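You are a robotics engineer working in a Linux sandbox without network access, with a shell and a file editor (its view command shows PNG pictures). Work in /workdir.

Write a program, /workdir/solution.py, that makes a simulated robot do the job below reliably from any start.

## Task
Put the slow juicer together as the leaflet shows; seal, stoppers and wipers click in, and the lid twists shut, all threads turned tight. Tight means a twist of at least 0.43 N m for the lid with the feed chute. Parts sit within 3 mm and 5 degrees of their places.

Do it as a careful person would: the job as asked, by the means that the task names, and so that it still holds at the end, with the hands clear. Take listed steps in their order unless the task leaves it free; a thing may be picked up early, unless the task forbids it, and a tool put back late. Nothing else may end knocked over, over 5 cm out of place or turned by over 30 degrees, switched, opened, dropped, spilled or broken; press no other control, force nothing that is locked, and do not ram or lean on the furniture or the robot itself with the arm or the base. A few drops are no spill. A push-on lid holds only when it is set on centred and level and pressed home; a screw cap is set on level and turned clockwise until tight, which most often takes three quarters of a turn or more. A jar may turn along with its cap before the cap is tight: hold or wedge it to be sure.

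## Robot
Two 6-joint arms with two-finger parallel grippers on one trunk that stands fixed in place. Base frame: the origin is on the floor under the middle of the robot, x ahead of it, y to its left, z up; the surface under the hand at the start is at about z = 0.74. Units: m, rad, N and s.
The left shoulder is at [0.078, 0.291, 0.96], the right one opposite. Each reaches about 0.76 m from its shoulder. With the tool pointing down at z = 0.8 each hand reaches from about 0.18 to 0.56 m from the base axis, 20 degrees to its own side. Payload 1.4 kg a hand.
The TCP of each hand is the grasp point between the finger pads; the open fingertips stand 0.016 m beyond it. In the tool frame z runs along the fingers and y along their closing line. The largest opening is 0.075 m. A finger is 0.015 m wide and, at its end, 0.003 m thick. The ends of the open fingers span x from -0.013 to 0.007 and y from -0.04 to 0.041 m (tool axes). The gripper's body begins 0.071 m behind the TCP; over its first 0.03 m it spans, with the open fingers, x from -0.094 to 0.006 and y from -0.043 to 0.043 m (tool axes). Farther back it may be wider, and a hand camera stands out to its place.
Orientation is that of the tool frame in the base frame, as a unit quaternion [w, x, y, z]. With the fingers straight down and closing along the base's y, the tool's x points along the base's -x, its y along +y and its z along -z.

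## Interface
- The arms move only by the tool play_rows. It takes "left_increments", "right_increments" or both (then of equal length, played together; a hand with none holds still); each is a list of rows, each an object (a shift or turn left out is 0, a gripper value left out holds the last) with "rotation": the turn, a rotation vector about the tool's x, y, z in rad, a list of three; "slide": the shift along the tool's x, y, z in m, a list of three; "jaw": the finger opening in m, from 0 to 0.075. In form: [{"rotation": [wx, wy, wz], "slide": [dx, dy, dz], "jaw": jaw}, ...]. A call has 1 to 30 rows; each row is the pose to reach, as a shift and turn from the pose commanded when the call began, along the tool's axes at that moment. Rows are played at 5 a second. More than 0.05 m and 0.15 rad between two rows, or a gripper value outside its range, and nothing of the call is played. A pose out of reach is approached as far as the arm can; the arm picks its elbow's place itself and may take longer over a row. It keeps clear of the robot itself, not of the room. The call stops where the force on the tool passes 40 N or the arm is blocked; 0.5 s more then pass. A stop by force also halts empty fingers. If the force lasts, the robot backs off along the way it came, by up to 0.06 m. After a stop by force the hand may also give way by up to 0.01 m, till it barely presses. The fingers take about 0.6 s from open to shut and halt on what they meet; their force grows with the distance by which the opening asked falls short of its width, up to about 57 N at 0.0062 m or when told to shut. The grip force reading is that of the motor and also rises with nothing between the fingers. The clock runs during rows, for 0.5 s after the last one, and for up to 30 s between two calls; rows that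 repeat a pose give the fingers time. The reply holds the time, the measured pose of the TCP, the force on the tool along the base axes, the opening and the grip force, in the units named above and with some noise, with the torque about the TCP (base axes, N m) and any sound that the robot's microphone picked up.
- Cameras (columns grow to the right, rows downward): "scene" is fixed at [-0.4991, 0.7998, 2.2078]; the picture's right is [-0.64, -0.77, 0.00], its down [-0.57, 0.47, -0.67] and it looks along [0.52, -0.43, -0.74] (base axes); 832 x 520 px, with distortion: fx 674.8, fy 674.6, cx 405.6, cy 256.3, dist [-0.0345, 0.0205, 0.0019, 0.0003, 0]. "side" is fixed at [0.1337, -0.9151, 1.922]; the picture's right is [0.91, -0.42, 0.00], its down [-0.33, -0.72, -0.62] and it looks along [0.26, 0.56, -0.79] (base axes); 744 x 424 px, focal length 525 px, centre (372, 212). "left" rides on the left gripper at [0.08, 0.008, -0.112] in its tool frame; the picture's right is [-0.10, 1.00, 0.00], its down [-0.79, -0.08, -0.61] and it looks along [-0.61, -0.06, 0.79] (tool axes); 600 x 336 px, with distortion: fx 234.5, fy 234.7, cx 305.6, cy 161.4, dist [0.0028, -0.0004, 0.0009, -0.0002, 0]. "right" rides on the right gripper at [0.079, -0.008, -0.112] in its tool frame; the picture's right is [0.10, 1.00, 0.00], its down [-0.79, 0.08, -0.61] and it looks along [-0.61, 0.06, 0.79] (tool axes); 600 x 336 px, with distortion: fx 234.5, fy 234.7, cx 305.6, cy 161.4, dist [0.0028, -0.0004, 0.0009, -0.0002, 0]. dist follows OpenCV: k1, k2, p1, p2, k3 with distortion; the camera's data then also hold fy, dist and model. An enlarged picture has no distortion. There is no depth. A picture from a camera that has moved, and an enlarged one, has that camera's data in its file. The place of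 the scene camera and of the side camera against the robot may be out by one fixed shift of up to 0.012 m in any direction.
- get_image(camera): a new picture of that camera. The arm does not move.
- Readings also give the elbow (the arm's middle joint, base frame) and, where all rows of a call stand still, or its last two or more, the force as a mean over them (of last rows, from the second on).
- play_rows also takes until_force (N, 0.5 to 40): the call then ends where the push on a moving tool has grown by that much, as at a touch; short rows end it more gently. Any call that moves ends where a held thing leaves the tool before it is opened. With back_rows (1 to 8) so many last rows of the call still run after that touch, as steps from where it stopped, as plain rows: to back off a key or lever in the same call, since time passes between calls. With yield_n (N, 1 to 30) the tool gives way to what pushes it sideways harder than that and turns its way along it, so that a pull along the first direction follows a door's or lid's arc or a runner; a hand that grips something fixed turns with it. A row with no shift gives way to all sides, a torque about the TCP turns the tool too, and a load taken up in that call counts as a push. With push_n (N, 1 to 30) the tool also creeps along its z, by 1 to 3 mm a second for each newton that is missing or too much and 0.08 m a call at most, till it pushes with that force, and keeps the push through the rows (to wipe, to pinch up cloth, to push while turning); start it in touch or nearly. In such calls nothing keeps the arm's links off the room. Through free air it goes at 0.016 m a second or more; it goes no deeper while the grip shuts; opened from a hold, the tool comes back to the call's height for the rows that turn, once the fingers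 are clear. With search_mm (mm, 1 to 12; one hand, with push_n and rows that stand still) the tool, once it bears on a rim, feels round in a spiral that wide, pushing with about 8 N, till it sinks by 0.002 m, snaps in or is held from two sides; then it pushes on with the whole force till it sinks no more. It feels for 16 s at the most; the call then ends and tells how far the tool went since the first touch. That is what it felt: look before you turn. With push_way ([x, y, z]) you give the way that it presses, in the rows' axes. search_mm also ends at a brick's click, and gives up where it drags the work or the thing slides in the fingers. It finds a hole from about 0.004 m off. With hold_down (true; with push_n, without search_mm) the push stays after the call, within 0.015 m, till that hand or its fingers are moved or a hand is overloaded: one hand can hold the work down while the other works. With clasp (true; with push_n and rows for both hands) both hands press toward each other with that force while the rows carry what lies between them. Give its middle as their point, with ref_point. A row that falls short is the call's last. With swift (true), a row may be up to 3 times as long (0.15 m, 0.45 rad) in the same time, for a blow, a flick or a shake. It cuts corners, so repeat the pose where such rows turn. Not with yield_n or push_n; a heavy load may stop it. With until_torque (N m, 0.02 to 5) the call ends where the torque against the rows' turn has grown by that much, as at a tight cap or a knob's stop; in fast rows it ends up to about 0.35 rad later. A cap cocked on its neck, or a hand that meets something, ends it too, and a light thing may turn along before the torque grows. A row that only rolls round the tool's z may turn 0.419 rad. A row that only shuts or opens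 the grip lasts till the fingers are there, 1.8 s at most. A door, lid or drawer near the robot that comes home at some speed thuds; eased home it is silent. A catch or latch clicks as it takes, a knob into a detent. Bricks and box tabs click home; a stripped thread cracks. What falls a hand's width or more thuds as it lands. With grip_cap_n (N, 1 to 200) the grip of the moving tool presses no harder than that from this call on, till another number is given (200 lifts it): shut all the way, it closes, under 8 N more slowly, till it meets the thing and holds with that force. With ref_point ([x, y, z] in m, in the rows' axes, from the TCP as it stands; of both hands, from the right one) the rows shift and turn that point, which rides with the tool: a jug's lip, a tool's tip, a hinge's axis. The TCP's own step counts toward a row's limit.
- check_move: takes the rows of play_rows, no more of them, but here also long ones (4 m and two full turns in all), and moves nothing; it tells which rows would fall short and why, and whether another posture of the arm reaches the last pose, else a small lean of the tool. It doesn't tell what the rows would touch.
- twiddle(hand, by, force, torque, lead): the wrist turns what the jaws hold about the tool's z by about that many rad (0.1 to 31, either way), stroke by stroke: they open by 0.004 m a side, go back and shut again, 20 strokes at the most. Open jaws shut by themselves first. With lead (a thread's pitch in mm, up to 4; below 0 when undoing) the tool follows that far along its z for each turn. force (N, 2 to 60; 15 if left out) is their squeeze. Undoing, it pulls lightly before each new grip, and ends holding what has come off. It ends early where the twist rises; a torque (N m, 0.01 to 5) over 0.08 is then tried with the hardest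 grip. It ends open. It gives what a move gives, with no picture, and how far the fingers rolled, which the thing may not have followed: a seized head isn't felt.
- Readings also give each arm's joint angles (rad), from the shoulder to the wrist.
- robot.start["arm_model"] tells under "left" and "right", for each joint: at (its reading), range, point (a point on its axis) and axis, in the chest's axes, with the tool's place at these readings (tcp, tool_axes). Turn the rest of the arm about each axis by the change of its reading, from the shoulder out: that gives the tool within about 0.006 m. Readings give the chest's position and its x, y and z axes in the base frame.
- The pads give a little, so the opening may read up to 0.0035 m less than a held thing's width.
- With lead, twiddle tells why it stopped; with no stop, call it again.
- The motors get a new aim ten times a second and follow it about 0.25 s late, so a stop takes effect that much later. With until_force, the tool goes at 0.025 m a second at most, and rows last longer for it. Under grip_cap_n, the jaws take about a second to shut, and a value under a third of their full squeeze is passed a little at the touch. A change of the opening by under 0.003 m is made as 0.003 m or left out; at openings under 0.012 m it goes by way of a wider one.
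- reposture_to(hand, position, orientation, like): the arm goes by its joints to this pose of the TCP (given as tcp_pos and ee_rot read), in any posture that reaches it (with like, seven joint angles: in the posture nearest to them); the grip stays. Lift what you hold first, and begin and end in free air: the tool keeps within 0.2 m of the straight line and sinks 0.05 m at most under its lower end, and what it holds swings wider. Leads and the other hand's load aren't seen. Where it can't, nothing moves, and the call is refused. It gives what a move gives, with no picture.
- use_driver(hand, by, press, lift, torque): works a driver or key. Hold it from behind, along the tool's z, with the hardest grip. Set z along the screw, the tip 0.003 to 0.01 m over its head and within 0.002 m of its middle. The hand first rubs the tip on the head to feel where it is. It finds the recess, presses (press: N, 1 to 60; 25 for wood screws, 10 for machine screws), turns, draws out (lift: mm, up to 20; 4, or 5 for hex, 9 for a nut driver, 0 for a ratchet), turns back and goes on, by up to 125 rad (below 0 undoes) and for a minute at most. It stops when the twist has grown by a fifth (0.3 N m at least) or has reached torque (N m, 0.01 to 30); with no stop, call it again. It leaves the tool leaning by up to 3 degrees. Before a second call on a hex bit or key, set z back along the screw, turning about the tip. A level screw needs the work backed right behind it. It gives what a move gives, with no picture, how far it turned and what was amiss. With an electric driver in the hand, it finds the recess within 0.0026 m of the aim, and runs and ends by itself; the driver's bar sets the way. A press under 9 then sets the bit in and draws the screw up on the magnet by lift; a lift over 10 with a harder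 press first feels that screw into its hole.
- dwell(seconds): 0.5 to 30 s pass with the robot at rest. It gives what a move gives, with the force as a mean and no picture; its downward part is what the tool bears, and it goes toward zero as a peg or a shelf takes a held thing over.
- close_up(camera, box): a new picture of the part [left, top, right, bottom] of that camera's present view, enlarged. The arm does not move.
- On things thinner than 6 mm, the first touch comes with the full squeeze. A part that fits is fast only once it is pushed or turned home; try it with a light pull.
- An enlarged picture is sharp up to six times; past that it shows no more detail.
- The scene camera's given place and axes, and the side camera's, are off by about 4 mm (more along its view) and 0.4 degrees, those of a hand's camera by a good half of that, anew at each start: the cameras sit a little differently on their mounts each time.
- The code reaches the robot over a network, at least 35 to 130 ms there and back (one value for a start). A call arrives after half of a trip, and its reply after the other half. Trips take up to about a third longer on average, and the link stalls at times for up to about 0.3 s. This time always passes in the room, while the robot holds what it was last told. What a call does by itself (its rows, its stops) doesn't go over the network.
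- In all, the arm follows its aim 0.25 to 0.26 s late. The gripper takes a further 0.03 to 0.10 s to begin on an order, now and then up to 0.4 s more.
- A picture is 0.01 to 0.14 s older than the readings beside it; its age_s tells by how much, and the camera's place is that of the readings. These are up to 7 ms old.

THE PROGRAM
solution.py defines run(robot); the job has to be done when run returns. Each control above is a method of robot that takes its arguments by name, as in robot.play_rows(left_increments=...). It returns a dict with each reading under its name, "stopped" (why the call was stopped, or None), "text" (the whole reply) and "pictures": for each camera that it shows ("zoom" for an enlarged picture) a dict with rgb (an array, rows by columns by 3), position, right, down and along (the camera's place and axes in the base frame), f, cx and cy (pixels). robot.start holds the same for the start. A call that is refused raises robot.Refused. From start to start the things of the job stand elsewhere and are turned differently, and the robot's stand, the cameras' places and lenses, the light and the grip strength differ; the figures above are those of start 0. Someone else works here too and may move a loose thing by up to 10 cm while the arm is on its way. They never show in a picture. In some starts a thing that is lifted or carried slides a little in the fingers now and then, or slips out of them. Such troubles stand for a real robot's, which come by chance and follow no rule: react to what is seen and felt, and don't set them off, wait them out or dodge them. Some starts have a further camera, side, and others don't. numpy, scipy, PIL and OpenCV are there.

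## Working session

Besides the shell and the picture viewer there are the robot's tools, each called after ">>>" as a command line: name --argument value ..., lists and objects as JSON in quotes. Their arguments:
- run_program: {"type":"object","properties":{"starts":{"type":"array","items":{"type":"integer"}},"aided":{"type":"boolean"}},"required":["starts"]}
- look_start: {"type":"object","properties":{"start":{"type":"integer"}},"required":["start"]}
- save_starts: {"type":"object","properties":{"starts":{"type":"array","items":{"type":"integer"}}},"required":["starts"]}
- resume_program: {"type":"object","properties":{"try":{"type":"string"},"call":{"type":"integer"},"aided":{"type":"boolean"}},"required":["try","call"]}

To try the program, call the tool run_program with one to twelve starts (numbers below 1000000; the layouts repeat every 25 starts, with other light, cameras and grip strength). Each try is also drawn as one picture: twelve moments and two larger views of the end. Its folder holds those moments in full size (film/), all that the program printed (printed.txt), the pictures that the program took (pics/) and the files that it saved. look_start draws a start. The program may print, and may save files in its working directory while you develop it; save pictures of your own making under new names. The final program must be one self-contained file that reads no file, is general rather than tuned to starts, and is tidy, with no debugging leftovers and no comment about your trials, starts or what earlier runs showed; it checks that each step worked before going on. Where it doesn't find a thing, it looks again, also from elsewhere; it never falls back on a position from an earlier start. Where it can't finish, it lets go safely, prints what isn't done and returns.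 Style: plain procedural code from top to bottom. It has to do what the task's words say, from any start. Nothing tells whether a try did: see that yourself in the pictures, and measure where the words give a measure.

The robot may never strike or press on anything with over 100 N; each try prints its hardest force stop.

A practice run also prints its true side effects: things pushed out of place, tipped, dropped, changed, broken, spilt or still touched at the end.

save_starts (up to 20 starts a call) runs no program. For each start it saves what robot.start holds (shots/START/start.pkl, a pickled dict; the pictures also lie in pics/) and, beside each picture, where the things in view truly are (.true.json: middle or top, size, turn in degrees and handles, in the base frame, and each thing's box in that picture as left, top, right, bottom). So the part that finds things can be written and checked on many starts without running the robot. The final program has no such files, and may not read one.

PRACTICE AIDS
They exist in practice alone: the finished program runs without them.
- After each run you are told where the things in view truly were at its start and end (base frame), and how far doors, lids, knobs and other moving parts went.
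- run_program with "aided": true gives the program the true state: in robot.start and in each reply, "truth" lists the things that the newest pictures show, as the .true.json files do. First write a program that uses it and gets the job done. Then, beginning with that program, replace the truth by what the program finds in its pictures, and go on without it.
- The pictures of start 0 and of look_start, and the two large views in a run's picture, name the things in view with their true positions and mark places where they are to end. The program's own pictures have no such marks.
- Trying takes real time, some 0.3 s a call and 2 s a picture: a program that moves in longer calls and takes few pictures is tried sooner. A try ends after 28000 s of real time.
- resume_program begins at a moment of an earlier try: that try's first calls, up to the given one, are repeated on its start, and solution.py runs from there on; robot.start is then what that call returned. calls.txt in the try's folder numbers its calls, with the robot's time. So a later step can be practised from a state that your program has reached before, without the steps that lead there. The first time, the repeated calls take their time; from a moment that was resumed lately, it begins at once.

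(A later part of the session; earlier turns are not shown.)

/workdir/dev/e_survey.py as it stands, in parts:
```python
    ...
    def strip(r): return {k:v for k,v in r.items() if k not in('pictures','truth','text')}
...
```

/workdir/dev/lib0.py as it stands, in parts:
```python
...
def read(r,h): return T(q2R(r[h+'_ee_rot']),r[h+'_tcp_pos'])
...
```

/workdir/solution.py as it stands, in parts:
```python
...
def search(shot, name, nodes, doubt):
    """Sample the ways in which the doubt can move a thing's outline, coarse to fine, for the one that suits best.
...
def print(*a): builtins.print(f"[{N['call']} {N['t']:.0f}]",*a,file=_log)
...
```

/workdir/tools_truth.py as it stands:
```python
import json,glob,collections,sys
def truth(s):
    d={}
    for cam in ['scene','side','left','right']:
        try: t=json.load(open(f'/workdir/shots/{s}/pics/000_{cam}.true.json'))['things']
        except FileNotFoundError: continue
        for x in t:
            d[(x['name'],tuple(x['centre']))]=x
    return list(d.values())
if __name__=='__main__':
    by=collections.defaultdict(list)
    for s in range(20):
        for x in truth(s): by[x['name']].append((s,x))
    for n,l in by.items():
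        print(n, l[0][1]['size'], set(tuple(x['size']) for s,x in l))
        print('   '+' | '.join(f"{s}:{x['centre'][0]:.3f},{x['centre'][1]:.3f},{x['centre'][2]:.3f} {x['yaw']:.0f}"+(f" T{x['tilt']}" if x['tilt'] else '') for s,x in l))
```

View /workdir/runs/047_start138/film.png

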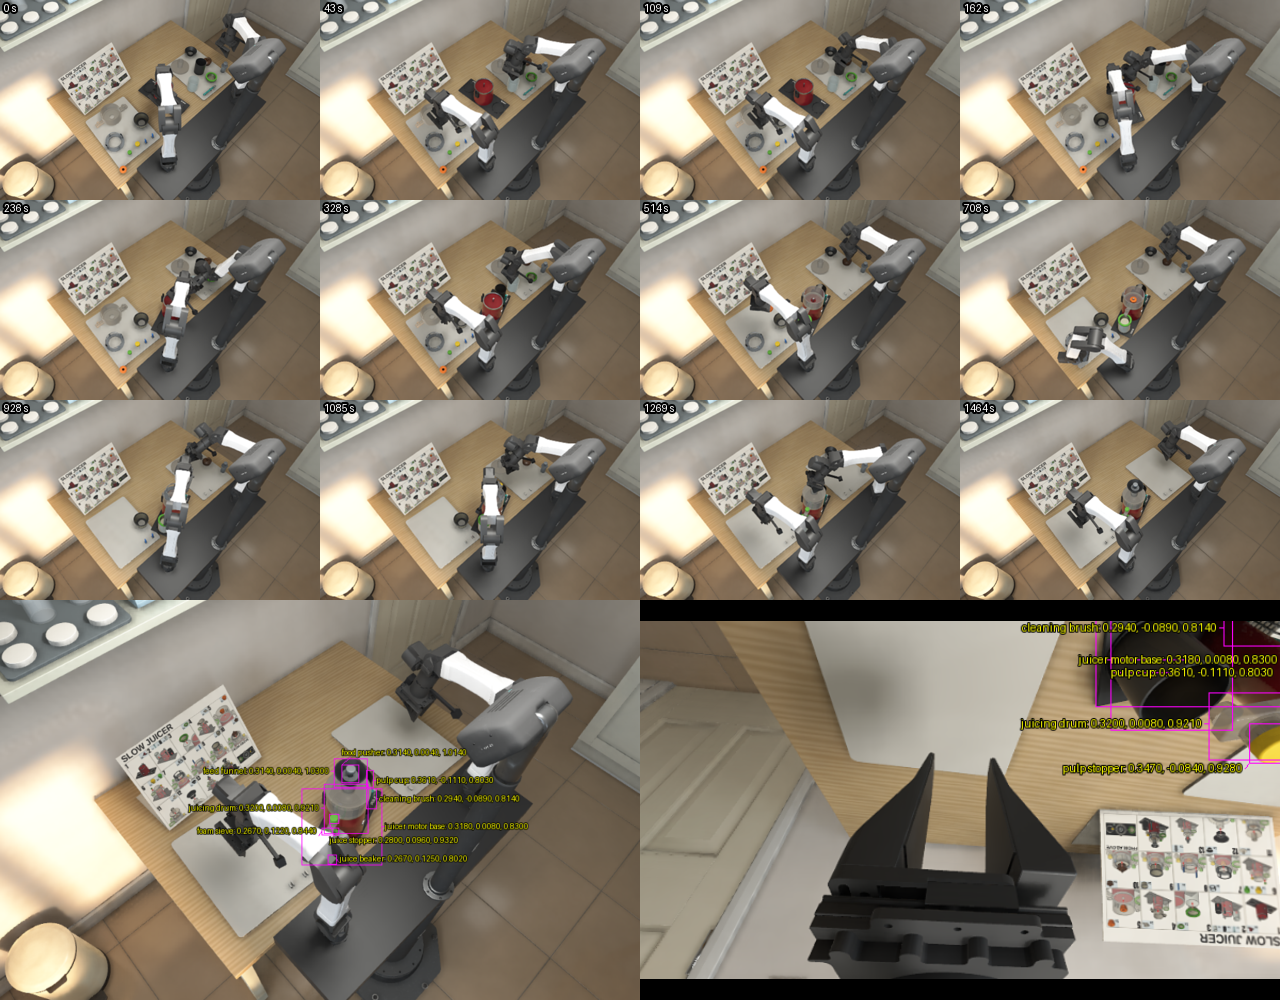

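```bash
cd /workdir && ./build.sh && wc solution.py && grep -c DBG solution.py; cat build.sh; cat src/00_head* src/10_solids* src/25_robot* | grep -v '#DBG'
```

```text
  2675  16836 124374 solution.py
0
#!/bin/sh
cd /workdir
if [ -n "$1" ]; then cat src/*.py dev/harness.py dev/$1.py > solution.py; else cat src/*.py | grep -v '#DBG' > solution.py; fi
python3 -m py_compile solution.py
"""Put the slow juicer together as its leaflet shows.

Every part has a small solid model. Its pose is found by fitting the model's edges to enlarged
pictures, and is measured again before each grip, in the grip, and after each step.
"""
import itertools
from operator import itemgetter

import cv2
import numpy as np
from scipy.spatial import ConvexHull
from scipy.spatial.transform import Rotation

MM = 1e-3
DEG = np.pi / 180
X, Y, Z = np.eye(3)
TABLE = 0.74
MAT = 0.7477
first = itemgetter(0)


# ---------------------------------------------------------------- poses

def turn(vector):
    return cv2.Rodrigues(np.asarray(vector, float))[0]


def turn_of(matrix):
    return Rotation.from_matrix(matrix[:3, :3]).as_rotvec()


def pose(rotation=None, position=None):
    m = np.eye(4)
    if rotation is not None:
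        m[:3, :3] = rotation
    if position is not None:
        m[:3, 3] = position
    return m


def inverse(m):
    return pose(m[:3, :3].T, -m[:3, :3].T @ m[:3, 3])


def apply(m, points):
    return np.asarray(points) @ m[:3, :3].T + m[:3, 3]


def carried(poses, points):
    """Where each of a stack of poses takes the points."""
    return np.asarray(points) @ poses[..., :3, :3].swapaxes(-1, -2) + poses[..., None, :3, 3]


def shifted(m, shift):
    return pose(m[:3, :3], m[:3, 3] + shift)


def turned(m, vector, pivot):
    r = turn(vector)
    return pose(r @ m[:3, :3], pivot + r @ (m[:3, 3] - pivot))


def norm(v):
    return np.linalg.norm(v, axis=-1)


def unit(v):
    return v / (norm(v)[..., None] + 1e-12)


def wrap(angle, period=2 * np.pi):
    return (angle + period / 2) % period - period / 2


def heading(v):
    return np.arctan2(v[1], v[0])


def flat(angle):
    return np.array([np.cos(angle), np.sin(angle), 0.0])


def angle_between(a, b):
    return np.arctan2(norm(np.cross(a, b)), a @ b)


def swing(a, b):
    """The shortest turn, as a vector, that brings direction a to direction b."""
    return unit(np.cross(a, b)) * angle_between(a, b)


def between(a, b, share):
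    return pose(turn(share * turn_of(b[:3, :3] @ a[:3, :3].T)) @ a[:3, :3],
                a[:3, 3] + share * (b[:3, 3] - a[:3, 3]))


def standing(position, yaw=0.0):
    return pose(turn(yaw * Z), position)


# ---------------------------------------------------------------- solid models (sizes in mm)

def lathe(*corners, at=(0, 0)):
    """A solid of revolution. Corners are (radius, height, mark), up the outside and down the inside.

    Mark 1: the corner shows as a line; 0: only where it is the outline; -1: never.
    """
    c = np.array(corners, float)
    return {'rz': c[:, :2] * MM, 'mark': c[:, 2], 'at': np.array([*at, 0.0]) * MM}


def convex(corners, mark=0):
    """The convex solid round some corners, with its faces' planes and its edges."""
    corners = np.array(list(corners), float) * MM
    hull = ConvexHull(corners)
    planes = hull.equations
    edges = [(*corners[np.delete(hull.simplices[i], k)], planes[i, :3], planes[j, :3])
             for (i, k), j in np.ndenumerate(hull.neighbors) if i < j and planes[i, :3] @ planes[j, :3] < 0.97]
    edges = [edge for edge in edges if norm(edge[0] - edge[1]) > 2.9 * MM]
    return {'planes': np.unique(planes.round(7), axis=0), 'edges': edges, 'faces': corners[hull.simplices],
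            'mark': mark}


def block(x, y, z, mark=0):
    return convex(itertools.product(x, y, z), mark)


def ring_points(solid, radius, height, angles):
    radial = np.stack([np.cos(angles), np.sin(angles), 0 * angles], 1)
    return solid['at'] + radial * np.reshape(radius, (-1, 1)) + np.reshape(height, (-1, 1)) * Z, radial


def face_normals(solid):
    step = np.roll(solid['rz'], -1, 0) - solid['rz']
    return unit(np.stack([step[:, 1], -step[:, 0]], 1))


def creases(solid, spacing):
    """Points on a solid's corners: place, direction, the two faces' normals and the mark."""
    out = []
    if 'rz' in solid:
        normals = face_normals(solid)
        for k, (radius, height) in enumerate(solid['rz']):
            if radius > 0 and solid['mark'][k] >= 0:
                count = max(20, int(2 * np.pi * radius / spacing))
                points, radial = ring_points(solid, radius, np.full(count, height),
                                             np.arange(count) * 2 * np.pi / count)
                faces = [radial * n[0] + Z * n[1] for n in (normals[k - 1], normals[k])]
                out.append(np.c_[points, np.cross(Z, radial), faces[0], faces[1], np.full(count, solid['mark'][k])])
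    elif solid['mark'] >= 0:
        for a, b, one, other in solid['edges']:
            count = max(2, int(norm(b - a) / spacing))
            points = a + (np.arange(count)[:, None] + 0.7) / (count + 0.4) * (b - a)
            out.append(np.c_[points, np.tile([*unit(b - a), *one, *other, solid['mark']], (count, 1))])
    return out


def model(solids, spacing, clear=0):
    """A part made of solids. Clear is 1 if other things show through it, and 2 if its own far edges do, too."""
    part = dict(solids=solids, spacing=spacing * MM, clear=clear)
    part['creases'] = np.vstack([c for s in solids for c in creases(s, part['spacing'])])
    part['skin'] = np.vstack([skin(s, max(part['spacing'] * 2, 4 * MM)) for s in solids])
    low, high = part['skin'].min(0), part['skin'].max(0)
    part['middle'] = np.array([0, 0, (low[2] + high[2]) / 2])
    part['radius'] = norm(part['skin'] - part['middle']).max()
    part['box'] = (high + low) / 2, (high - low) / 2
    return part


def skin(solid, spacing):
    """Points spread over a solid's surface."""
    out = []
    if 'rz' not in solid:
        for face in solid['faces']:
            count = int(norm(face - np.roll(face, 1, 0)).max() / spacing * 1.5) + 1
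            out += [np.array([i, j, count - i - j]) @ face / count
                    for i in range(count + 1) for j in range(count + 1 - i)]
        points = np.vstack([solid['faces'].reshape(-1, 3), out])
        return points[np.unique((points / spacing).round(), axis=0, return_index=True)[1]]
    for a, b in zip(solid['rz'], np.roll(solid['rz'], -1, 0)):
        for radius, height in np.linspace(a, b, int(norm(b - a) / spacing) + 1, endpoint=False):
            count = int(2 * np.pi * radius / spacing) + 1
            out.append(ring_points(solid, radius, np.full(count, height), np.arange(count) * 2 * np.pi / count)[0])
    return np.vstack(out)


def outline(part, eye):
    """The edges that a camera at eye could see: points, their directions and the ways out of the solid."""
    c = part['creases']
    view = eye - c[:, :3]
    front = [(c[:, k:k + 3] * view).sum(1) > 0 for k in (6, 9)]
    marked = (c[:, 12] > 0) & (front[0] | front[1] | (part['clear'] > 1))
    c = c[(front[0] != front[1]) | marked]
    out = [np.c_[c[:, :6], unit(c[:, 6:9] + c[:, 9:12])]]
    for solid in part['solids']:
        if 'rz' not in solid:
            continue
        e = eye - solid['at']
        for a, b, n in zip(solid['rz'], np.roll(solid['rz'], -1, 0), face_normals(solid)):
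            if n[0] < 0.2 or norm(b - a) < 2.5 * MM:
                continue
            cosine = (a[0] + (b[0] - a[0]) * (e[2] - a[1]) / (b[1] - a[1])) / (np.hypot(e[0], e[1]) + 1e-9)
            if abs(cosine) < 0.95:
                count = max(2, int(norm(b - a) / part['spacing']))
                rz = np.tile(a + (np.arange(count)[:, None] + 0.5) / count * (b - a), (2, 1))
                angles = heading(e) + np.repeat([-1, 1], count) * np.arccos(cosine)
                points, radial = ring_points(solid, rz[:, 0], rz[:, 1], angles)
                out.append(np.c_[points, Z * n[0] - radial * n[1], radial * n[0] + Z * n[1]])
    out = np.vstack(out)
    return out[:, :3], out[:, 3:6], out[:, 6:]


def hides(part, points, eye, margin=0.0):
    """Which of the points the part hides from the eye; flat faces count as standing out by margin."""
    hidden = np.zeros(len(points), bool)
    ray = eye - points
    share = np.clip(((part['middle'] - points) * ray).sum(1) / (ray * ray).sum(1), 0, 1)
    near = np.flatnonzero(norm(points + share[:, None] * ray - part['middle']) < part['radius'] + margin)
    if not len(near):
        return hidden
    d = ray[near] + 1e-12
    for solid in part['solids']:
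        if 'rz' not in solid:
            rate = d @ solid['planes'][:, :3].T
            t = (margin - points[near] @ solid['planes'][:, :3].T - solid['planes'][:, 3]) / rate
            hidden[near] |= np.where(rate < 0, t, 0).max(1).clip(0) < np.where(rate > 0, t, 1).min(1).clip(max=1)
            continue
        p = points[near] - solid['at']
        a = solid['rz']
        dr, dz = (np.roll(a, -1, 0) - a).T
        dz = np.where(np.abs(dz) < 1e-6, 1e-6, dz)
        t0, t1 = (a[:, 1] - p[:, 2:]) / d[:, 2:], dz / d[:, 2:]
        dd, pd = (d[:, :2] ** 2).sum(1)[:, None], (p[:, :2] * d[:, :2]).sum(1)[:, None]
        qa = dd * t1 ** 2 - dr ** 2 + 1e-20
        qb = (dd * t0 + pd) * t1 - a[:, 0] * dr
        qc = (p[:, :2] ** 2).sum(1)[:, None] + (2 * pd + dd * t0) * t0 - a[:, 0] ** 2
        square = qb * qb - qa * qc
        for sign in (-1, 1):
            along = (sign * np.sqrt(np.maximum(square, 0)) - qb) / qa
            t = t0 + along * t1
            hidden[near] |= ((square > 0) & (along >= 0) & (along <= 1) & (t > 0) & (t < 1)).any(1)
    return hidden


def distance(part, points):
    """How far the points lie outside the part (below 0: inside)."""
    best = np.full(len(points), np.inf)
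    for solid in part['solids']:
        if 'rz' in solid:
            p = points - solid['at']
            a = solid['rz']
            dr, dz = (np.roll(a, -1, 0) - a).T
            r, z = np.hypot(p[:, 0], p[:, 1])[:, None] - a[:, 0], p[:, 2:] - a[:, 1]
            share = np.clip((r * dr + z * dz) / (dr * dr + dz * dz), 0, 1)
            gap = np.sqrt(((r - share * dr) ** 2 + (z - share * dz) ** 2).min(1))
            crossings = ((z < 0) != (z < dz)) & (r < dr * z / (dz + 1e-12))
            gap[crossings.sum(1) % 2 == 1] *= -1
        else:
            gap = (points @ solid['planes'][:, :3].T + solid['planes'][:, 3]).max(1)
        best = np.minimum(best, gap)
    return best

# ---------------------------------------------------------------- the robot's arms and hands

HANDS = ('left', 'right')
SIDE = {'left': 1, 'right': -1}
UPPER_ARM = np.array([0, 0, 0.264])
FOREARM = np.array([-0.06, 0, 0.245])
WRIST = np.array([0, 0, 0.0739])
GRIPPER = np.array([0.044, 0, 0.1664])
LOWEST = np.array([-2.5, -1.536, 0.55, -1.536, -1.536, -2.06])
HIGHEST = np.array([2.5, 2.06, 3.054, 1.536, 1.536, 2.06])
AXES = (Z, Y, Y, Y, X, Z)
STRIDES = [pose(None, offset) for offset in (0 * X, 0.02 * X, UPPER_ARM, FOREARM, WRIST, 0 * X)]
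SPINS = [np.pad(np.cross(np.eye(3), axis), (0, 1)) for axis in AXES]
WIDEST = 0.075


def finger(side):
    cuts = [(13.8, -5.8, -0.3, 2.7), (-12.9, -30.6, 0.8, 7.3), (-34, -46.4, 1.7, 15.9),
            (-53, -92, 2.5, 23.6), (-68, -92, 2.5, 23.6)]
    part = model([convex((x, side * y, z) for z, back, *faces in pair for x in (back, 6.3) for y in faces)
                  for pair in zip(cuts, cuts[1:])], 2)
    c = part['creases']
    part['creases'] = c[((abs(c[:, 5]) > 0.5) | (c[:, 2] > 0.005)) & (c[:, 2] > -0.052) & (c[:, 0] > -0.04)]
    return part


FINGERS = {1: finger(1), -1: finger(-1)}
PALM = model([block((-94, 6), (-43, 43), (-90, -66)), block((-92, -14), (-30, 30), (-200, -90))], 4)
LENS = model([convex([(x, y, z) for y in (-22, 22) for x, z in ((70, -119), (89, -104), (104, -124), (85, -139))]),
              block((-14, 85), (-12, 12), (-138, -124))], 4)
LINK = model([block((-40, 40), (-42, 42), (-35, 290))], 15)
KNUCKLE = model([block((-40, 40), (-42, 42), (-15, 87)), block((-95, -40), (-30, 30), (45, 105))], 15)
TRUNK = model([block((-80, 155), (-425, 425), (700, 865))]
              + [lathe((0, 860, 0), (radius, 860, 0), (radius, top, 0), (0, top, 0), at=at)
                 for radius, top, at in ((45, 2200, (-40, 0)), (52, 1000, (60, 300)), (52, 1000, (60, -300)))], 50)


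def shoulder(hand):
    return np.array([0.06, 0.3 * SIDE[hand], 0.96])


def links(hand, q):
    """The frames of the arm's six joints, each after its own turn, and of the tool; q may be a stack."""
    frames = [pose(None, shoulder(hand))]
    for stride, spin, angle in zip(STRIDES, SPINS, np.moveaxis(q, -1, 0)[..., None, None]):
        frames.append(frames[-1] @ (stride + np.sin(angle) * spin + (1 - np.cos(angle)) * (spin @ spin)))
    return frames[1:] + [frames[-1] @ pose(None, GRIPPER)]


def jacobian(hand, q):
    *frames, tool = links(hand, q)
    axes = np.stack([frame[..., :3, :3] @ axis for frame, axis in zip(frames, AXES)], -2)
    levers = np.stack([(tool - frame)[..., :3, 3] for frame in frames], -2)
    return np.concatenate([np.cross(axes, levers), axes], -1).swapaxes(-1, -2)


def joints(hand, tools):
    """The joint angles for a tool pose, or for a stack of them."""
    r = tools[..., :3, :3]
    centre = tools[..., :3, 3] - r @ GRIPPER - shoulder(hand)
    q1 = np.arctan2(centre[..., 1], centre[..., 0])
    c, s = np.cos(q1)[..., None], np.sin(q1)[..., None]
    out, across = c * r[..., 0, :] + s * r[..., 1, :], c * r[..., 1, :] - s * r[..., 0, :]
    pitch = np.arctan2(out[..., 2], r[..., 2, 2]) % (2 * np.pi)
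    u = norm(centre[..., :2]) - 0.02 - WRIST[2] * np.sin(pitch)
    v = centre[..., 2] - WRIST[2] * np.cos(pitch)
    a, b = norm(UPPER_ARM), norm(FOREARM)
    cosine = (u * u + v * v - a * a - b * b) / (2 * a * b)
    bend = np.arccos(np.clip(cosine, -1, 1))
    q2 = np.arctan2(u, v) - np.arctan2(b * np.sin(bend), a + b * np.cos(bend))
    q3 = bend + np.arctan2(-FOREARM[0], FOREARM[2])
    return np.stack([q1, q2, q3, pitch - q2 - q3, -np.arcsin(np.clip(across[..., 2], -1, 1)),
                     np.arctan2(across[..., 0], across[..., 1])], -1)


def slack(q):
    """How far joint angles stay within their limits, and the wrist in front of the shoulder."""
    pitches = np.cumsum(q[..., 1:4], -1)
    ahead = np.sin(pitches) @ [UPPER_ARM[2], FOREARM[2], WRIST[2]] + np.cos(pitches[..., 1]) * FOREARM[0]
    return np.minimum(np.minimum((q - LOWEST) * [1, 1, 0.5, 1, 1, 1], HIGHEST - q).min(-1), 3 * (ahead - 0.03))


def read_pose(reply, hand):
    w, *xyz = reply[hand + '_ee_rot']
    return pose(Rotation.from_quat([*xyz, w]).as_matrix(), reply[hand + '_tcp_pos'])


def camera_pose(picture):
    axes = np.array([picture['right'], picture['down'], picture['along']]).T
    return pose(Rotation.from_matrix(axes).as_matrix(), picture['position'])


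def hand_solids(tool, opening):
    return [(PALM, tool)] + [(FINGERS[side], tool @ pose(None, side * opening / 2 * Y)) for side in (1, -1)]


def arm_solids(hand, q):
    frames = links(hand, q)
    return [(LINK, frames[1]), (LINK, frames[2] @ pose(turn(-0.08 * Y), -0.035 * X)), (KNUCKLE, frames[3])]
```

```bash
cd /workdir && cat src/50_look* src/65_base* src/80_twist* | grep -v '#DBG'
```

```text
# ---------------------------------------------------------------- looking

PLAIN = {}    # camera -> its unenlarged picture's size, focal length and centre
MOUNT = {}    # hand -> its camera's place as the robot gives it
MISTAKES = {'drum': [180], 'frame': [yaw for yaw in range(-80, 91, 10) if yaw]}   # turns that change a part's look little


def begin(robot):
    """Set up what is known of the robot and its cameras."""
    LINE.update(robot=robot, reply=robot.start)
    for hand in HANDS:
        arm, read = hand + ' arm', read_pose(robot.start, hand)
        PARENT.update({hand: arm, hand + ' camera': hand})
        PLACE[hand], TRIM[hand], LOAD[hand] = np.eye(4), np.zeros(6), 0.0
        track(hand, joints(hand, read))
        causes = np.diag([0.4 * DEG] * 3 + [2.2 * DEG] * 3 + [3.5 * MM] * 3 + [0.7 * DEG] * 2)
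        causes[6, 1:4] = 4.6 * MM / DEG * np.diag(causes)[1:4]
        DOUBT[np.ix_(SLOT[arm], SLOT[arm])] = causes @ causes.T
        MOUNT[hand] = PLACE[hand + ' camera'] = inverse(read) @ camera_pose(robot.start['pictures'][hand])
        loosen(hand + ' camera', 2.3, 0.22)
    for hand in HANDS:
        renew_aim(hand)
    for name, picture in robot.start['pictures'].items():
        camera = name + ' camera' * (name in HANDS)
        if name not in HANDS:
            assume(camera, camera_pose(picture), 9, 0.45)
        PLAIN[camera] = dict(blank_shot(picture, camera), name=name)


def fixed_cameras():
    return [camera for camera in PLAIN if camera not in PARENT]


def enlarge(camera, box):
    picture = LINE['robot'].close_up(camera=PLAIN[camera]['name'], box=[float(edge) for edge in box])['pictures']['zoom']
    if camera in PARENT:
        hand = PARENT[camera]
        track(hand, joints(hand, camera_pose(picture) @ inverse(MOUNT[hand])))
    return make_shot(picture, camera)


def shoot(camera, points, margin):
    """An enlarged picture of some points and a margin round them, if the camera has them in view."""
    plain = PLAIN[camera]
    pixels, depth = project(plain, points)
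    inside = (depth > 0.03) & (np.abs(pixels - plain['size'] / 2) < plain['size'] / 2).all(1)
    if inside.mean() < 0.3:
        return None
    pad = margin * plain['f'] / np.median(depth[inside])
    low, high = pixels[inside].min(0) - pad, pixels[inside].max(0) + pad
    size = plain['size'] * np.clip(((high - low) / plain['size']).max(), 1 / 6, 1)
    corner = np.clip((low + high - size) / 2, 0, plain['size'] - size)
    return enlarge(camera, [*corner, *(corner + size)])


def unsure(name, base=None):
    """The largest standard deviation of a thing's place, as seen from another."""
    return np.sqrt(np.linalg.eigvalsh(doubt_of(name, base, np.eye(3)))[-1])


def shoot_at(camera, name, points=None):
    points = apply(where(name), PARTS[name]['skin']) if points is None else points
    return shoot(camera, points, 8 * MM + 2.5 * unsure(name, camera))


def squashed(name):
    return name == 'sieve' and PARENT.get(name) in HANDS


def usable(views):
    return [(shot, name) for shot, name in views
            if shot and not squashed(name) and len(edge_points(shot, name)[0]) >= 12]


def allow_jolt(views, name, *looseness):
    """Loosen a part that may have slid or been pushed, or turn it, if the views then fit it clearly better."""
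    def attempt(yaw):
        """The support of a fit that begins at this turn, and the turn at which it ends."""
        PLACE[name] = m @ standing(None, yaw * DEG)
        result = fit(views)
        return (np.average(result['support'][own], weights=result['count'][own] + 1),
                yaw * DEG + turn_of(inverse(where(name)) @ result['where'][name])[2])

    views, m = usable(views), PLACE[name]
    own = np.array([seen == name for _, seen in views])
    if own.any():
        kept, (firm, _) = DOUBT.copy(), attempt(0)
        loosen(name, *looseness)
        loose, _ = attempt(0)
        _, yaw = max([(1.08 * max(firm, loose), 0), *map(attempt, MISTAKES.get(name, ()))])
        PLACE[name] = m @ standing(None, yaw)
        if not yaw and loose < 1.15 * firm:
            DOUBT[:] = kept


def measure(views, least=0.3):
    """Fit the views, leave out those that don't bear their part out, and take over the rest.

    Gives the best support of each part, and None for a part that no picture could show.
    """
    seen = dict.fromkeys(name for _, name in views)
    views = usable(views)
    while views:
        result = fit(views)
        good = result['support'] >= min(least, result['support'].max() + (result['support'].max() < least))
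        for (_, name), support, kept in zip(views, result['support'], good):
            if not kept or good.all():
                seen[name] = max(seen[name] or 0, support)
        if good.all():
            take_over(result, 0)
            break
        views = list(itertools.compress(views, good))
    return seen


def missing(support):
    return support is not None and support < 0.25


def look(names, cameras, points=None, jolt=None):
    """Measure parts in pictures of the first one, or of the given points; gives the first one's support.

    Jolt is by how much the first part may have been moved unnoticed.
    """
    shots = [shoot_at(camera, names[0], points) for camera in cameras]
    views = [(shot, name) for shot in shots for name in names]
    if jolt:
        allow_jolt(views, names[0], *jolt)
    return measure(views)[names[0]]


def see_fingers(hand):
    """Find how the camera sits on the hand from a picture of the open fingers."""
    camera = hand + ' camera'
    measure([(shoot(camera, apply(where(hand), OPEN_HAND['creases'][:, :3]), 8 * MM), hand)])


def view_poses(hand, target, distances):
    """Poses of a hand that put the target in its camera's view above the fingers, and the directions to the camera."""
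    mount = PLACE[hand + ' camera']
    axes = np.meshgrid(np.arange(0, 360, 15), np.arange(-10, 61, 14), (-25, 0, 25), (16, 28), distances)
    azimuth, tilt, aside, up, distance = (axis.ravel() for axis in axes)
    rotations = Rotation.from_euler('yz', np.c_[-tilt, azimuth], degrees=True).as_matrix() * [-1, 1, -1]
    rays = unit(np.c_[-np.tan(up * DEG), np.tan(aside * DEG), np.ones(len(up))])
    tools = np.tile(np.eye(4), (len(up), 1, 1))
    tools[:, :3, :3] = rotations
    tools[:, :3, 3] = target - np.einsum('nij,nj->ni', rotations, mount[:3, 3] + rays * distance[:, None])
    return tools, -np.einsum('nij,nj->ni', rotations, rays)


def aim_camera(hand, points, unlike=None, busy=(), distances=(0.26, 0.32), skip=()):
    """Bring a hand's camera to a free place from which it sees the points, best across a given direction.

    Busy are readings that the other arm is about to have; skip are parts that don't count as hiding.
    """
    mount, worker = PLACE[hand + ' camera'], other(hand)
    tools, ways = view_poses(hand, points.mean(0), distances)
    q, lenses = angles_for(hand, tools), (tools @ mount)[:, :3, 3]
    costs = effort(hand, tools[:, None]) + 0.15 * norm(q - ANGLES[hand]) + 3 * (ways[:, 2] - 0.7) ** 2
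    costs += 20 * np.maximum(0.15 - lenses[:, 0], 0) + 10 * np.maximum(0.05 - SIDE[hand] * tools[:, 1, 3], 0)
    if unlike is not None:
        costs += 2 * (ways @ unlike) ** 2
    things, busy = obstacles(), [*busy, WANT[worker]]
    screens = [(part, inverse(m)) for part, m in obstacles(skip) + whole_arm(worker, busy[0])]
    offers = []
    for k in np.argsort(costs)[:300]:
        if np.isinf(costs[k]) or len(offers) > 5 and costs[k] > sorted(offers)[5][0]:
            break
        if min(gap_to_other(hand, [q[k]], busy) - 0.035, arm_room(hand, [q[k]], things), clearance([tools[k]], WIDEST, things)) >= FAR:
            hidden = np.max([hides(part, apply(back, points), apply(back, lenses[k])) * 0.6 ** part['clear']
                             for part, back in screens], 0)
            offers.append((costs[k] + 4 * hidden.mean(), k))
    for _, k in sorted(offers)[:6]:
        if travel(hand, tools[k], needed=False):
            return True
    return False

# ---------------------------------------------------------------- step 1: the base

BASE_LIFT = 0.034
PLATE = np.vstack([thin_out(skin(PARTS['base']['solids'][0], 0.012) * [1, 1, 0], 0.012) + height * Z
                   for height in (0.01, BASE_LIFT + 0.005)])


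def base_course():
    """Poses of the base, clear of the parts, from where it stands to the front of the gap between the mats."""
    left, right = (apply(where(hand + ' mat'), [-0.15, -0.155 * SIDE[hand], 0]) for hand in HANDS)
    ideal = np.array([max(left[0], 0.32), (left[1] + right[1]) / 2 + 0.006, -np.pi / 2])
    step = np.array([0.01, 0.01, 10 * DEG])
    cells = np.moveaxis(np.mgrid[-2:36, -16:17, -27:28], 0, -1) * step
    edge = [(0.155, y) for y in np.arange(-0.4, 0.4, 0.01)]
    for part, m in obstacles(['base', *MATS]):
        points = apply(m, part['skin'])[:, :2]
        edge += list(thin_out(points[ConvexHull(points).vertices], 0.008))
    gaps = np.zeros(cells.shape[:3])
    for k in range(cells.shape[2]):
        local = (np.array(edge) - (ideal + cells[:, :, k])[..., None, :2]) @ turn((ideal + cells[0, 0, k])[2] * Z)[:2, :2]
        gaps[:, :, k] = norm(np.maximum(np.abs(local) - PARTS['base']['box'][1][:2], 0)).min(-1)
    m = where('base')
    start = np.r_[m[:2, 3] - ideal[:2], wrap(heading(m[:3, 0]) - ideal[2])]
    toll = 1 + (0.02 / np.maximum(gaps, MM)) ** 2 + (np.maximum(cells[..., 0] + ideal[0] - 0.42, 0) / 0.07) ** 2
    on_mat = np.maximum(np.abs(cells[..., 1]) - (left[1] - right[1] - 0.354) / 2, 0)
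    cost = np.abs(cells) @ [20, 10, 8] - 3 * cells[..., 2] + 30 * on_mat + 100 * np.maximum(0.025 - gaps, 0) + 100 * (gaps < 5 * MM)
    moves = np.array([move for move in itertools.product((-1, 0, 1), repeat=3) if any(move)])
    choice = np.full(cost.shape, -1)
    for _ in range(60):
        padded = np.pad(cost, 1, constant_values=np.inf)
        for k, (a, b, c) in enumerate(moves + 1):
            offer = padded[a:, b:, c:][tuple(map(slice, cost.shape))] + toll * norm(moves[k] * [0.01, 0.01, 0.02])
            choice[offer < cost] = k
            cost = np.minimum(cost, offer)
    cell = np.array(np.unravel_index(np.argmin(norm((cells - start) / step)), cost.shape))
    course = [start, start]
    while choice[tuple(cell)] >= 0:
        cell = cell + moves[choice[tuple(cell)]]
        course.append(cells[tuple(cell)])
    course = np.array(course + [cells[tuple(cell)]] * 2) + ideal
    return np.array([standing([x, y, TABLE], yaw) for x, y, yaw in (course[:-1] + course[1:]) / 2])


def rim_holds(hand, tools, course):
    """Of some grips on the base's rim, those that a hand can take.

    With them come their costs up to each pose of the course, and the arm's readings and aims there.
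    """
    poses = course @ tools[:, None]
    awkward = effort(hand, np.concatenate([along(poses, Z, [0, 0.045]), along(poses, way_out(poses), [0.055])], -3), 0.06)
    awkward[slack(angles_for(hand, np.array([outside(tool, course[0][:3, 3]) for tool in poses[:, 0]]))) < 0.05] = np.inf
    tilt = GRIPS['base']['tilt']
    costs = np.maximum.accumulate(awkward, 1) + (1.5 * tilt ** 2 + 3 * tilt ** 4 + 3 * tried_before('base', hand, poses[:, 0]))[:, None]
    for k in np.flatnonzero(costs[:, 0] < np.inf):
        room = clearance(along(poses[k, 0], way_out(poses[k, 0]), [0, 0.005, 0.014, 0.025]), 0.015, obstacles()) / MM
        costs[k] += np.maximum(4.5 - room[1:].min(), 0) ** 2 if room.min() > 0.5 else np.inf
    chosen = costs[:, 0] < np.inf
    low, q = (angles_for(hand, pose(None, height * Z) @ poses[chosen]) for height in (0, BASE_LIFT))
    aims = aim_for(hand, q, -16)
    possible = np.logical_and.accumulate((slack(aims) > 0.03) & (trunk_room(hand, np.array([low, aims])).min(0) > 3 * MM), 1)
    return tools[chosen], np.where(possible, costs[chosen], np.inf), q, aims


def base_grips(course):
    """Grips on about opposite points of the rim that follow the course farthest, and how many of its poses that is."""
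    index = np.arange(len(course))
    progress = 0.8 * index + 3 * np.minimum(index, 3) + 4 * (index >= len(course) - 2)
    left, right = ([rim_holds(hand, tools, course) for tools in GRIPS['base']['tool'].swapaxes(0, 1)] for hand in HANDS)
    offers = []
    for k, askew in itertools.product(range(len(left)), range(-2, 3)):
        tools, costs, readings, aims = zip(left[k], right[k - len(right) // 2 + askew])
        total = costs[0][:, None] + costs[1] + 3 * askew ** 2 - progress
        i, j, last = np.nonzero(np.minimum.accumulate(total[..., ::-1], 2)[..., ::-1] < min(map(first, offers), default=np.inf))
        gaps = np.zeros(total.shape)
        gaps[i, j, last] = np.minimum(apart(readings[0][i, last], readings[1][j, last]),
                                      apart(aims[0][i, last], aims[1][j, last]) + 0.012)
        gaps = np.minimum.accumulate(gaps, 2)
        total += np.where(gaps > 0.016, 60 * np.maximum(0.04 - gaps, 0), np.inf)
        if (total < np.inf).any():
            i, j, last = np.unravel_index(np.argmin(total), total.shape)
            offers.append((total.min(), dict(left=tools[0][i], right=tools[1][j]), last + 1))
    if not offers:
        raise Setback('the two hands find no hold on the base')
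    return min(offers, key=first)[1:]


def carry_base(course):
    """Lift the base a little with both hands, lead it along the course, and set it down."""
    grips = {hand: inverse(where('base')) @ where(hand) for hand in HANDS}

    def lead(poses, height, **options):
        ways = {hand: list(angles_for(hand, pose(None, height * Z) @ np.array(poses) @ grips[hand])) for hand in HANDS}
        if not follow(ways, **options):
            raise Setback('the hands were stopped with the base')

    def heights(m):
        return np.array([(where(hand) - m @ grips[hand])[2, 3] for hand in HANDS])

    def bear(m):
        for _ in range(6):
            lead([m], BASE_LIFT, calm=True)
            short = BASE_LIFT - heights(m)
            if np.abs(short).max() < 4 * MM:
                return
            for hand, lack in zip(HANDS, short):
                LOAD[hand] = min(LOAD[hand] + 250 * lack, 22)

    def reached():
        m = between(*(where(hand) @ inverse(grips[hand]) for hand in HANDS), 0.5)
        return standing([*m[:2, 3], 0], heading(m[:3, 0]) - heading(start[:3, 0])) @ pose(start[:3, :3], start[2, 3] * Z)

    def put_down(end):
        LOAD.update({hand: 0.0 for hand in HANDS if OPENING[hand] < EMPTY})
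        lead([shifted(end, height * Z) for height in np.linspace(min(heights(end).min(), BASE_LIFT), -0.008, 16)], 0, tremble=0.7)
        for share in (0.5, 0):
            for hand in HANDS:
                LOAD[hand] *= share
            lead([end], 0)
        put('base', reached())
        loosen('base', (3, 3, 2), (1, 1, 2))

    start = where('base')
    course = [shifted(m, (start[2, 3] - TABLE) * Z) for m in course]
    fine = [between(a, b, share) for a, b in zip([start] + course, course) for share in (0.5, 1)]
    LOAD.update(dict.fromkeys(HANDS, 12.5))
    try:
        lead([shifted(start, height * Z) for height in np.linspace(0, BASE_LIFT, 8)], 0, tremble=0.7)
        bear(start)
        for k in range(0, len(fine), 12):
            if min(OPENING.values()) < EMPTY:
                raise Setback('the base has slipped from a hand')
            lead(fine[k:k + 12], BASE_LIFT, tremble=0.7)
    except Setback:
        put_down(min([start] + fine, key=lambda m: norm((m - reached())[:2] @ np.diag([0.1, 0.1, 0, 1])).sum()))
        raise
    put_down(reached())


def place_base():
    """Bring the base, in one or more strokes, to where both hands can work on it."""
    set_jaws(dict.fromkeys(HANDS, 0.015))
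    for _ in range(12):
        course = base_course()
        if len(course) < 6 and -8 * DEG < turn_of(course[0] @ inverse(course[-1]))[2] < 16 * DEG:
            return go_home(*HANDS)
        if make_room(movable(FOUND_AT), thin_out(carried(course, PLATE).reshape(-1, 3), 6 * MM), 0.012):
            continue
        grips, count = base_grips(course)
        TRIED.extend(('base', hand, where('base') @ grip) for hand, grip in grips.items())
        reach_for('base', grips, 0.015)
        set_jaws(dict.fromkeys(HANDS, 0.0), grip_cap_n=200)
        if not all(EMPTY < OPENING[hand] < 8 * MM for hand in HANDS):
            raise Setback('the fingers did not get hold of the base')
        carry_base(course[:count])
        set_jaws(dict.fromkeys(HANDS, 0.015))
        withdraw(HANDS)
        if missing(look(['base'], fixed_cameras() + eyes('left') + eyes('right'), jolt=((10, 10, 1), (1, 1, 6)))):
            raise Setback('the base is not where it was put')
    raise Setback('the base does not get to its place')

# ---------------------------------------------------------------- twisting the lid shut

TWIST = 0.8
STEP = 5 * DEG


def best_stroke():
    """The grip on the lid's chute that can turn it farthest: the hand, its pose in the lid's frame, and the angle."""
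    grips, things, m = GRIPS['lid'], obstacles(['lid']), where('lid')
    costs = grip_costs('lid', m, 0.01)
    runs = np.stack([np.roll(costs, k, -1) for k in range(13)], -1)
    scores = np.maximum.accumulate(runs, -1) - 0.2 * np.arange(13)
    for hand, kind, k, count in zip(*np.unravel_index(np.argsort(scores, None)[:200], scores.shape)):
        tools = m @ grips['tool'][kind, k - np.arange(count + 1)]
        if (count > 1 and np.abs(np.diff(angles_for(HANDS[hand], tools), axis=0)).max() < 0.5
                and clearance(tools, WIDEST, things).min() > 5 * MM):
            return HANDS[hand], grips['tool'][kind, k], count * 10 * DEG
    raise Setback('no hand can turn the lid')


def stroke(hand, span):
    """Turn the held lid clockwise by span, in steps too small to strain it. Tells whether it has become tight."""
    start, axis = where(hand), where('lid')[:3, 3]

    def lead(ahead, twist):
        """Aim ahead of where the lid stands; gives how far it followed."""
        before = -turn_of(where(hand) @ inverse(start))[2]
        goal = shifted(turned(start, -(before + ahead) * Z, axis), (where(hand) - start)[2, 3] * Z)
        if not follow({hand: [angles_for(hand, goal)] * 2}, tremble=0.7, down=[4], twist=twist):
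            raise Setback('the hand was stopped at the lid')
        return -turn_of(where(hand) @ inverse(start))[2] - before

    done, stalls = lead(0, 0), 0
    while done < span - STEP and stalls < 4:
        gain = lead(0, TWIST) if stalls else lead(STEP, 0)
        done += gain
        stalls = stalls + 1 if gain < (0.6 if stalls else 1.5) * DEG else int(stalls > 0 and gain < 2 * DEG)
    lead(0, 0)
    return stalls == 4


def twist_lid():
    hand, grip, span = best_stroke()
    reach_for('lid', {hand: grip}, 0.065)
    for _ in range(12):
        set_jaws({hand: 0.0}, grip_cap_n=200)
        tight = stroke(hand, span)
        set_jaws({hand: WIDEST})
        loosen('lid', (0.3, 0.3, 1), 0.5)
        look_in('lid', eyes(hand) + fixed_cameras())
        if tight:
            break
        turned_by = -turn_of(where(hand) @ inverse(where('lid') @ grip))[2]
        follow({hand: [angles_for(hand, turned(where('lid') @ grip, -angle * Z, where('lid')[:3, 3]))
                       for angle in np.linspace(turned_by, 0, int(turned_by / 0.07) + 2)]}, tremble=0.5)
        settle({hand: where('lid') @ grip})
    withdraw([hand], 0.05)
    go_home(hand)
    if not tight:
        raise Setback('the lid does not become tight')
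```

```bash
cd /workdir && cp solution.py old/final_048.py && python3 - <<'E'
import ast,re
s=open('solution.py').read(); t=ast.parse(s)
names=[n.name for n in t.body if isinstance(n,(ast.FunctionDef,ast.ClassDef))]+[x.id for n in t.body if isinstance(n,ast.Assign) for tg in n.targets for x in ast.walk(tg) if isinstance(x,ast.Name)]
print('unused',[n for n in names if len(re.findall(r'\b'+n+r'\b',s))<2])
import collections
print('dups',[n for n,c in collections.Counter([n.name for n in t.body if isinstance(n,ast.FunctionDef)]).items() if c>1])
print('open/print',[l.strip() for l in s.splitlines() if re.search(r'\bopen\(|print\(|pickle|imwrite',l)])
print(max(map(len,s.splitlines())))
E
```

```text
unused ['run']
dups []
open/print ["print(f'Setback: {setback}.')", "print(f'Setback: {setback}.')", "print('Not done:', ', '.join(name for names in steps for name in names))", "print('The juicer is put together.')"]
136
```

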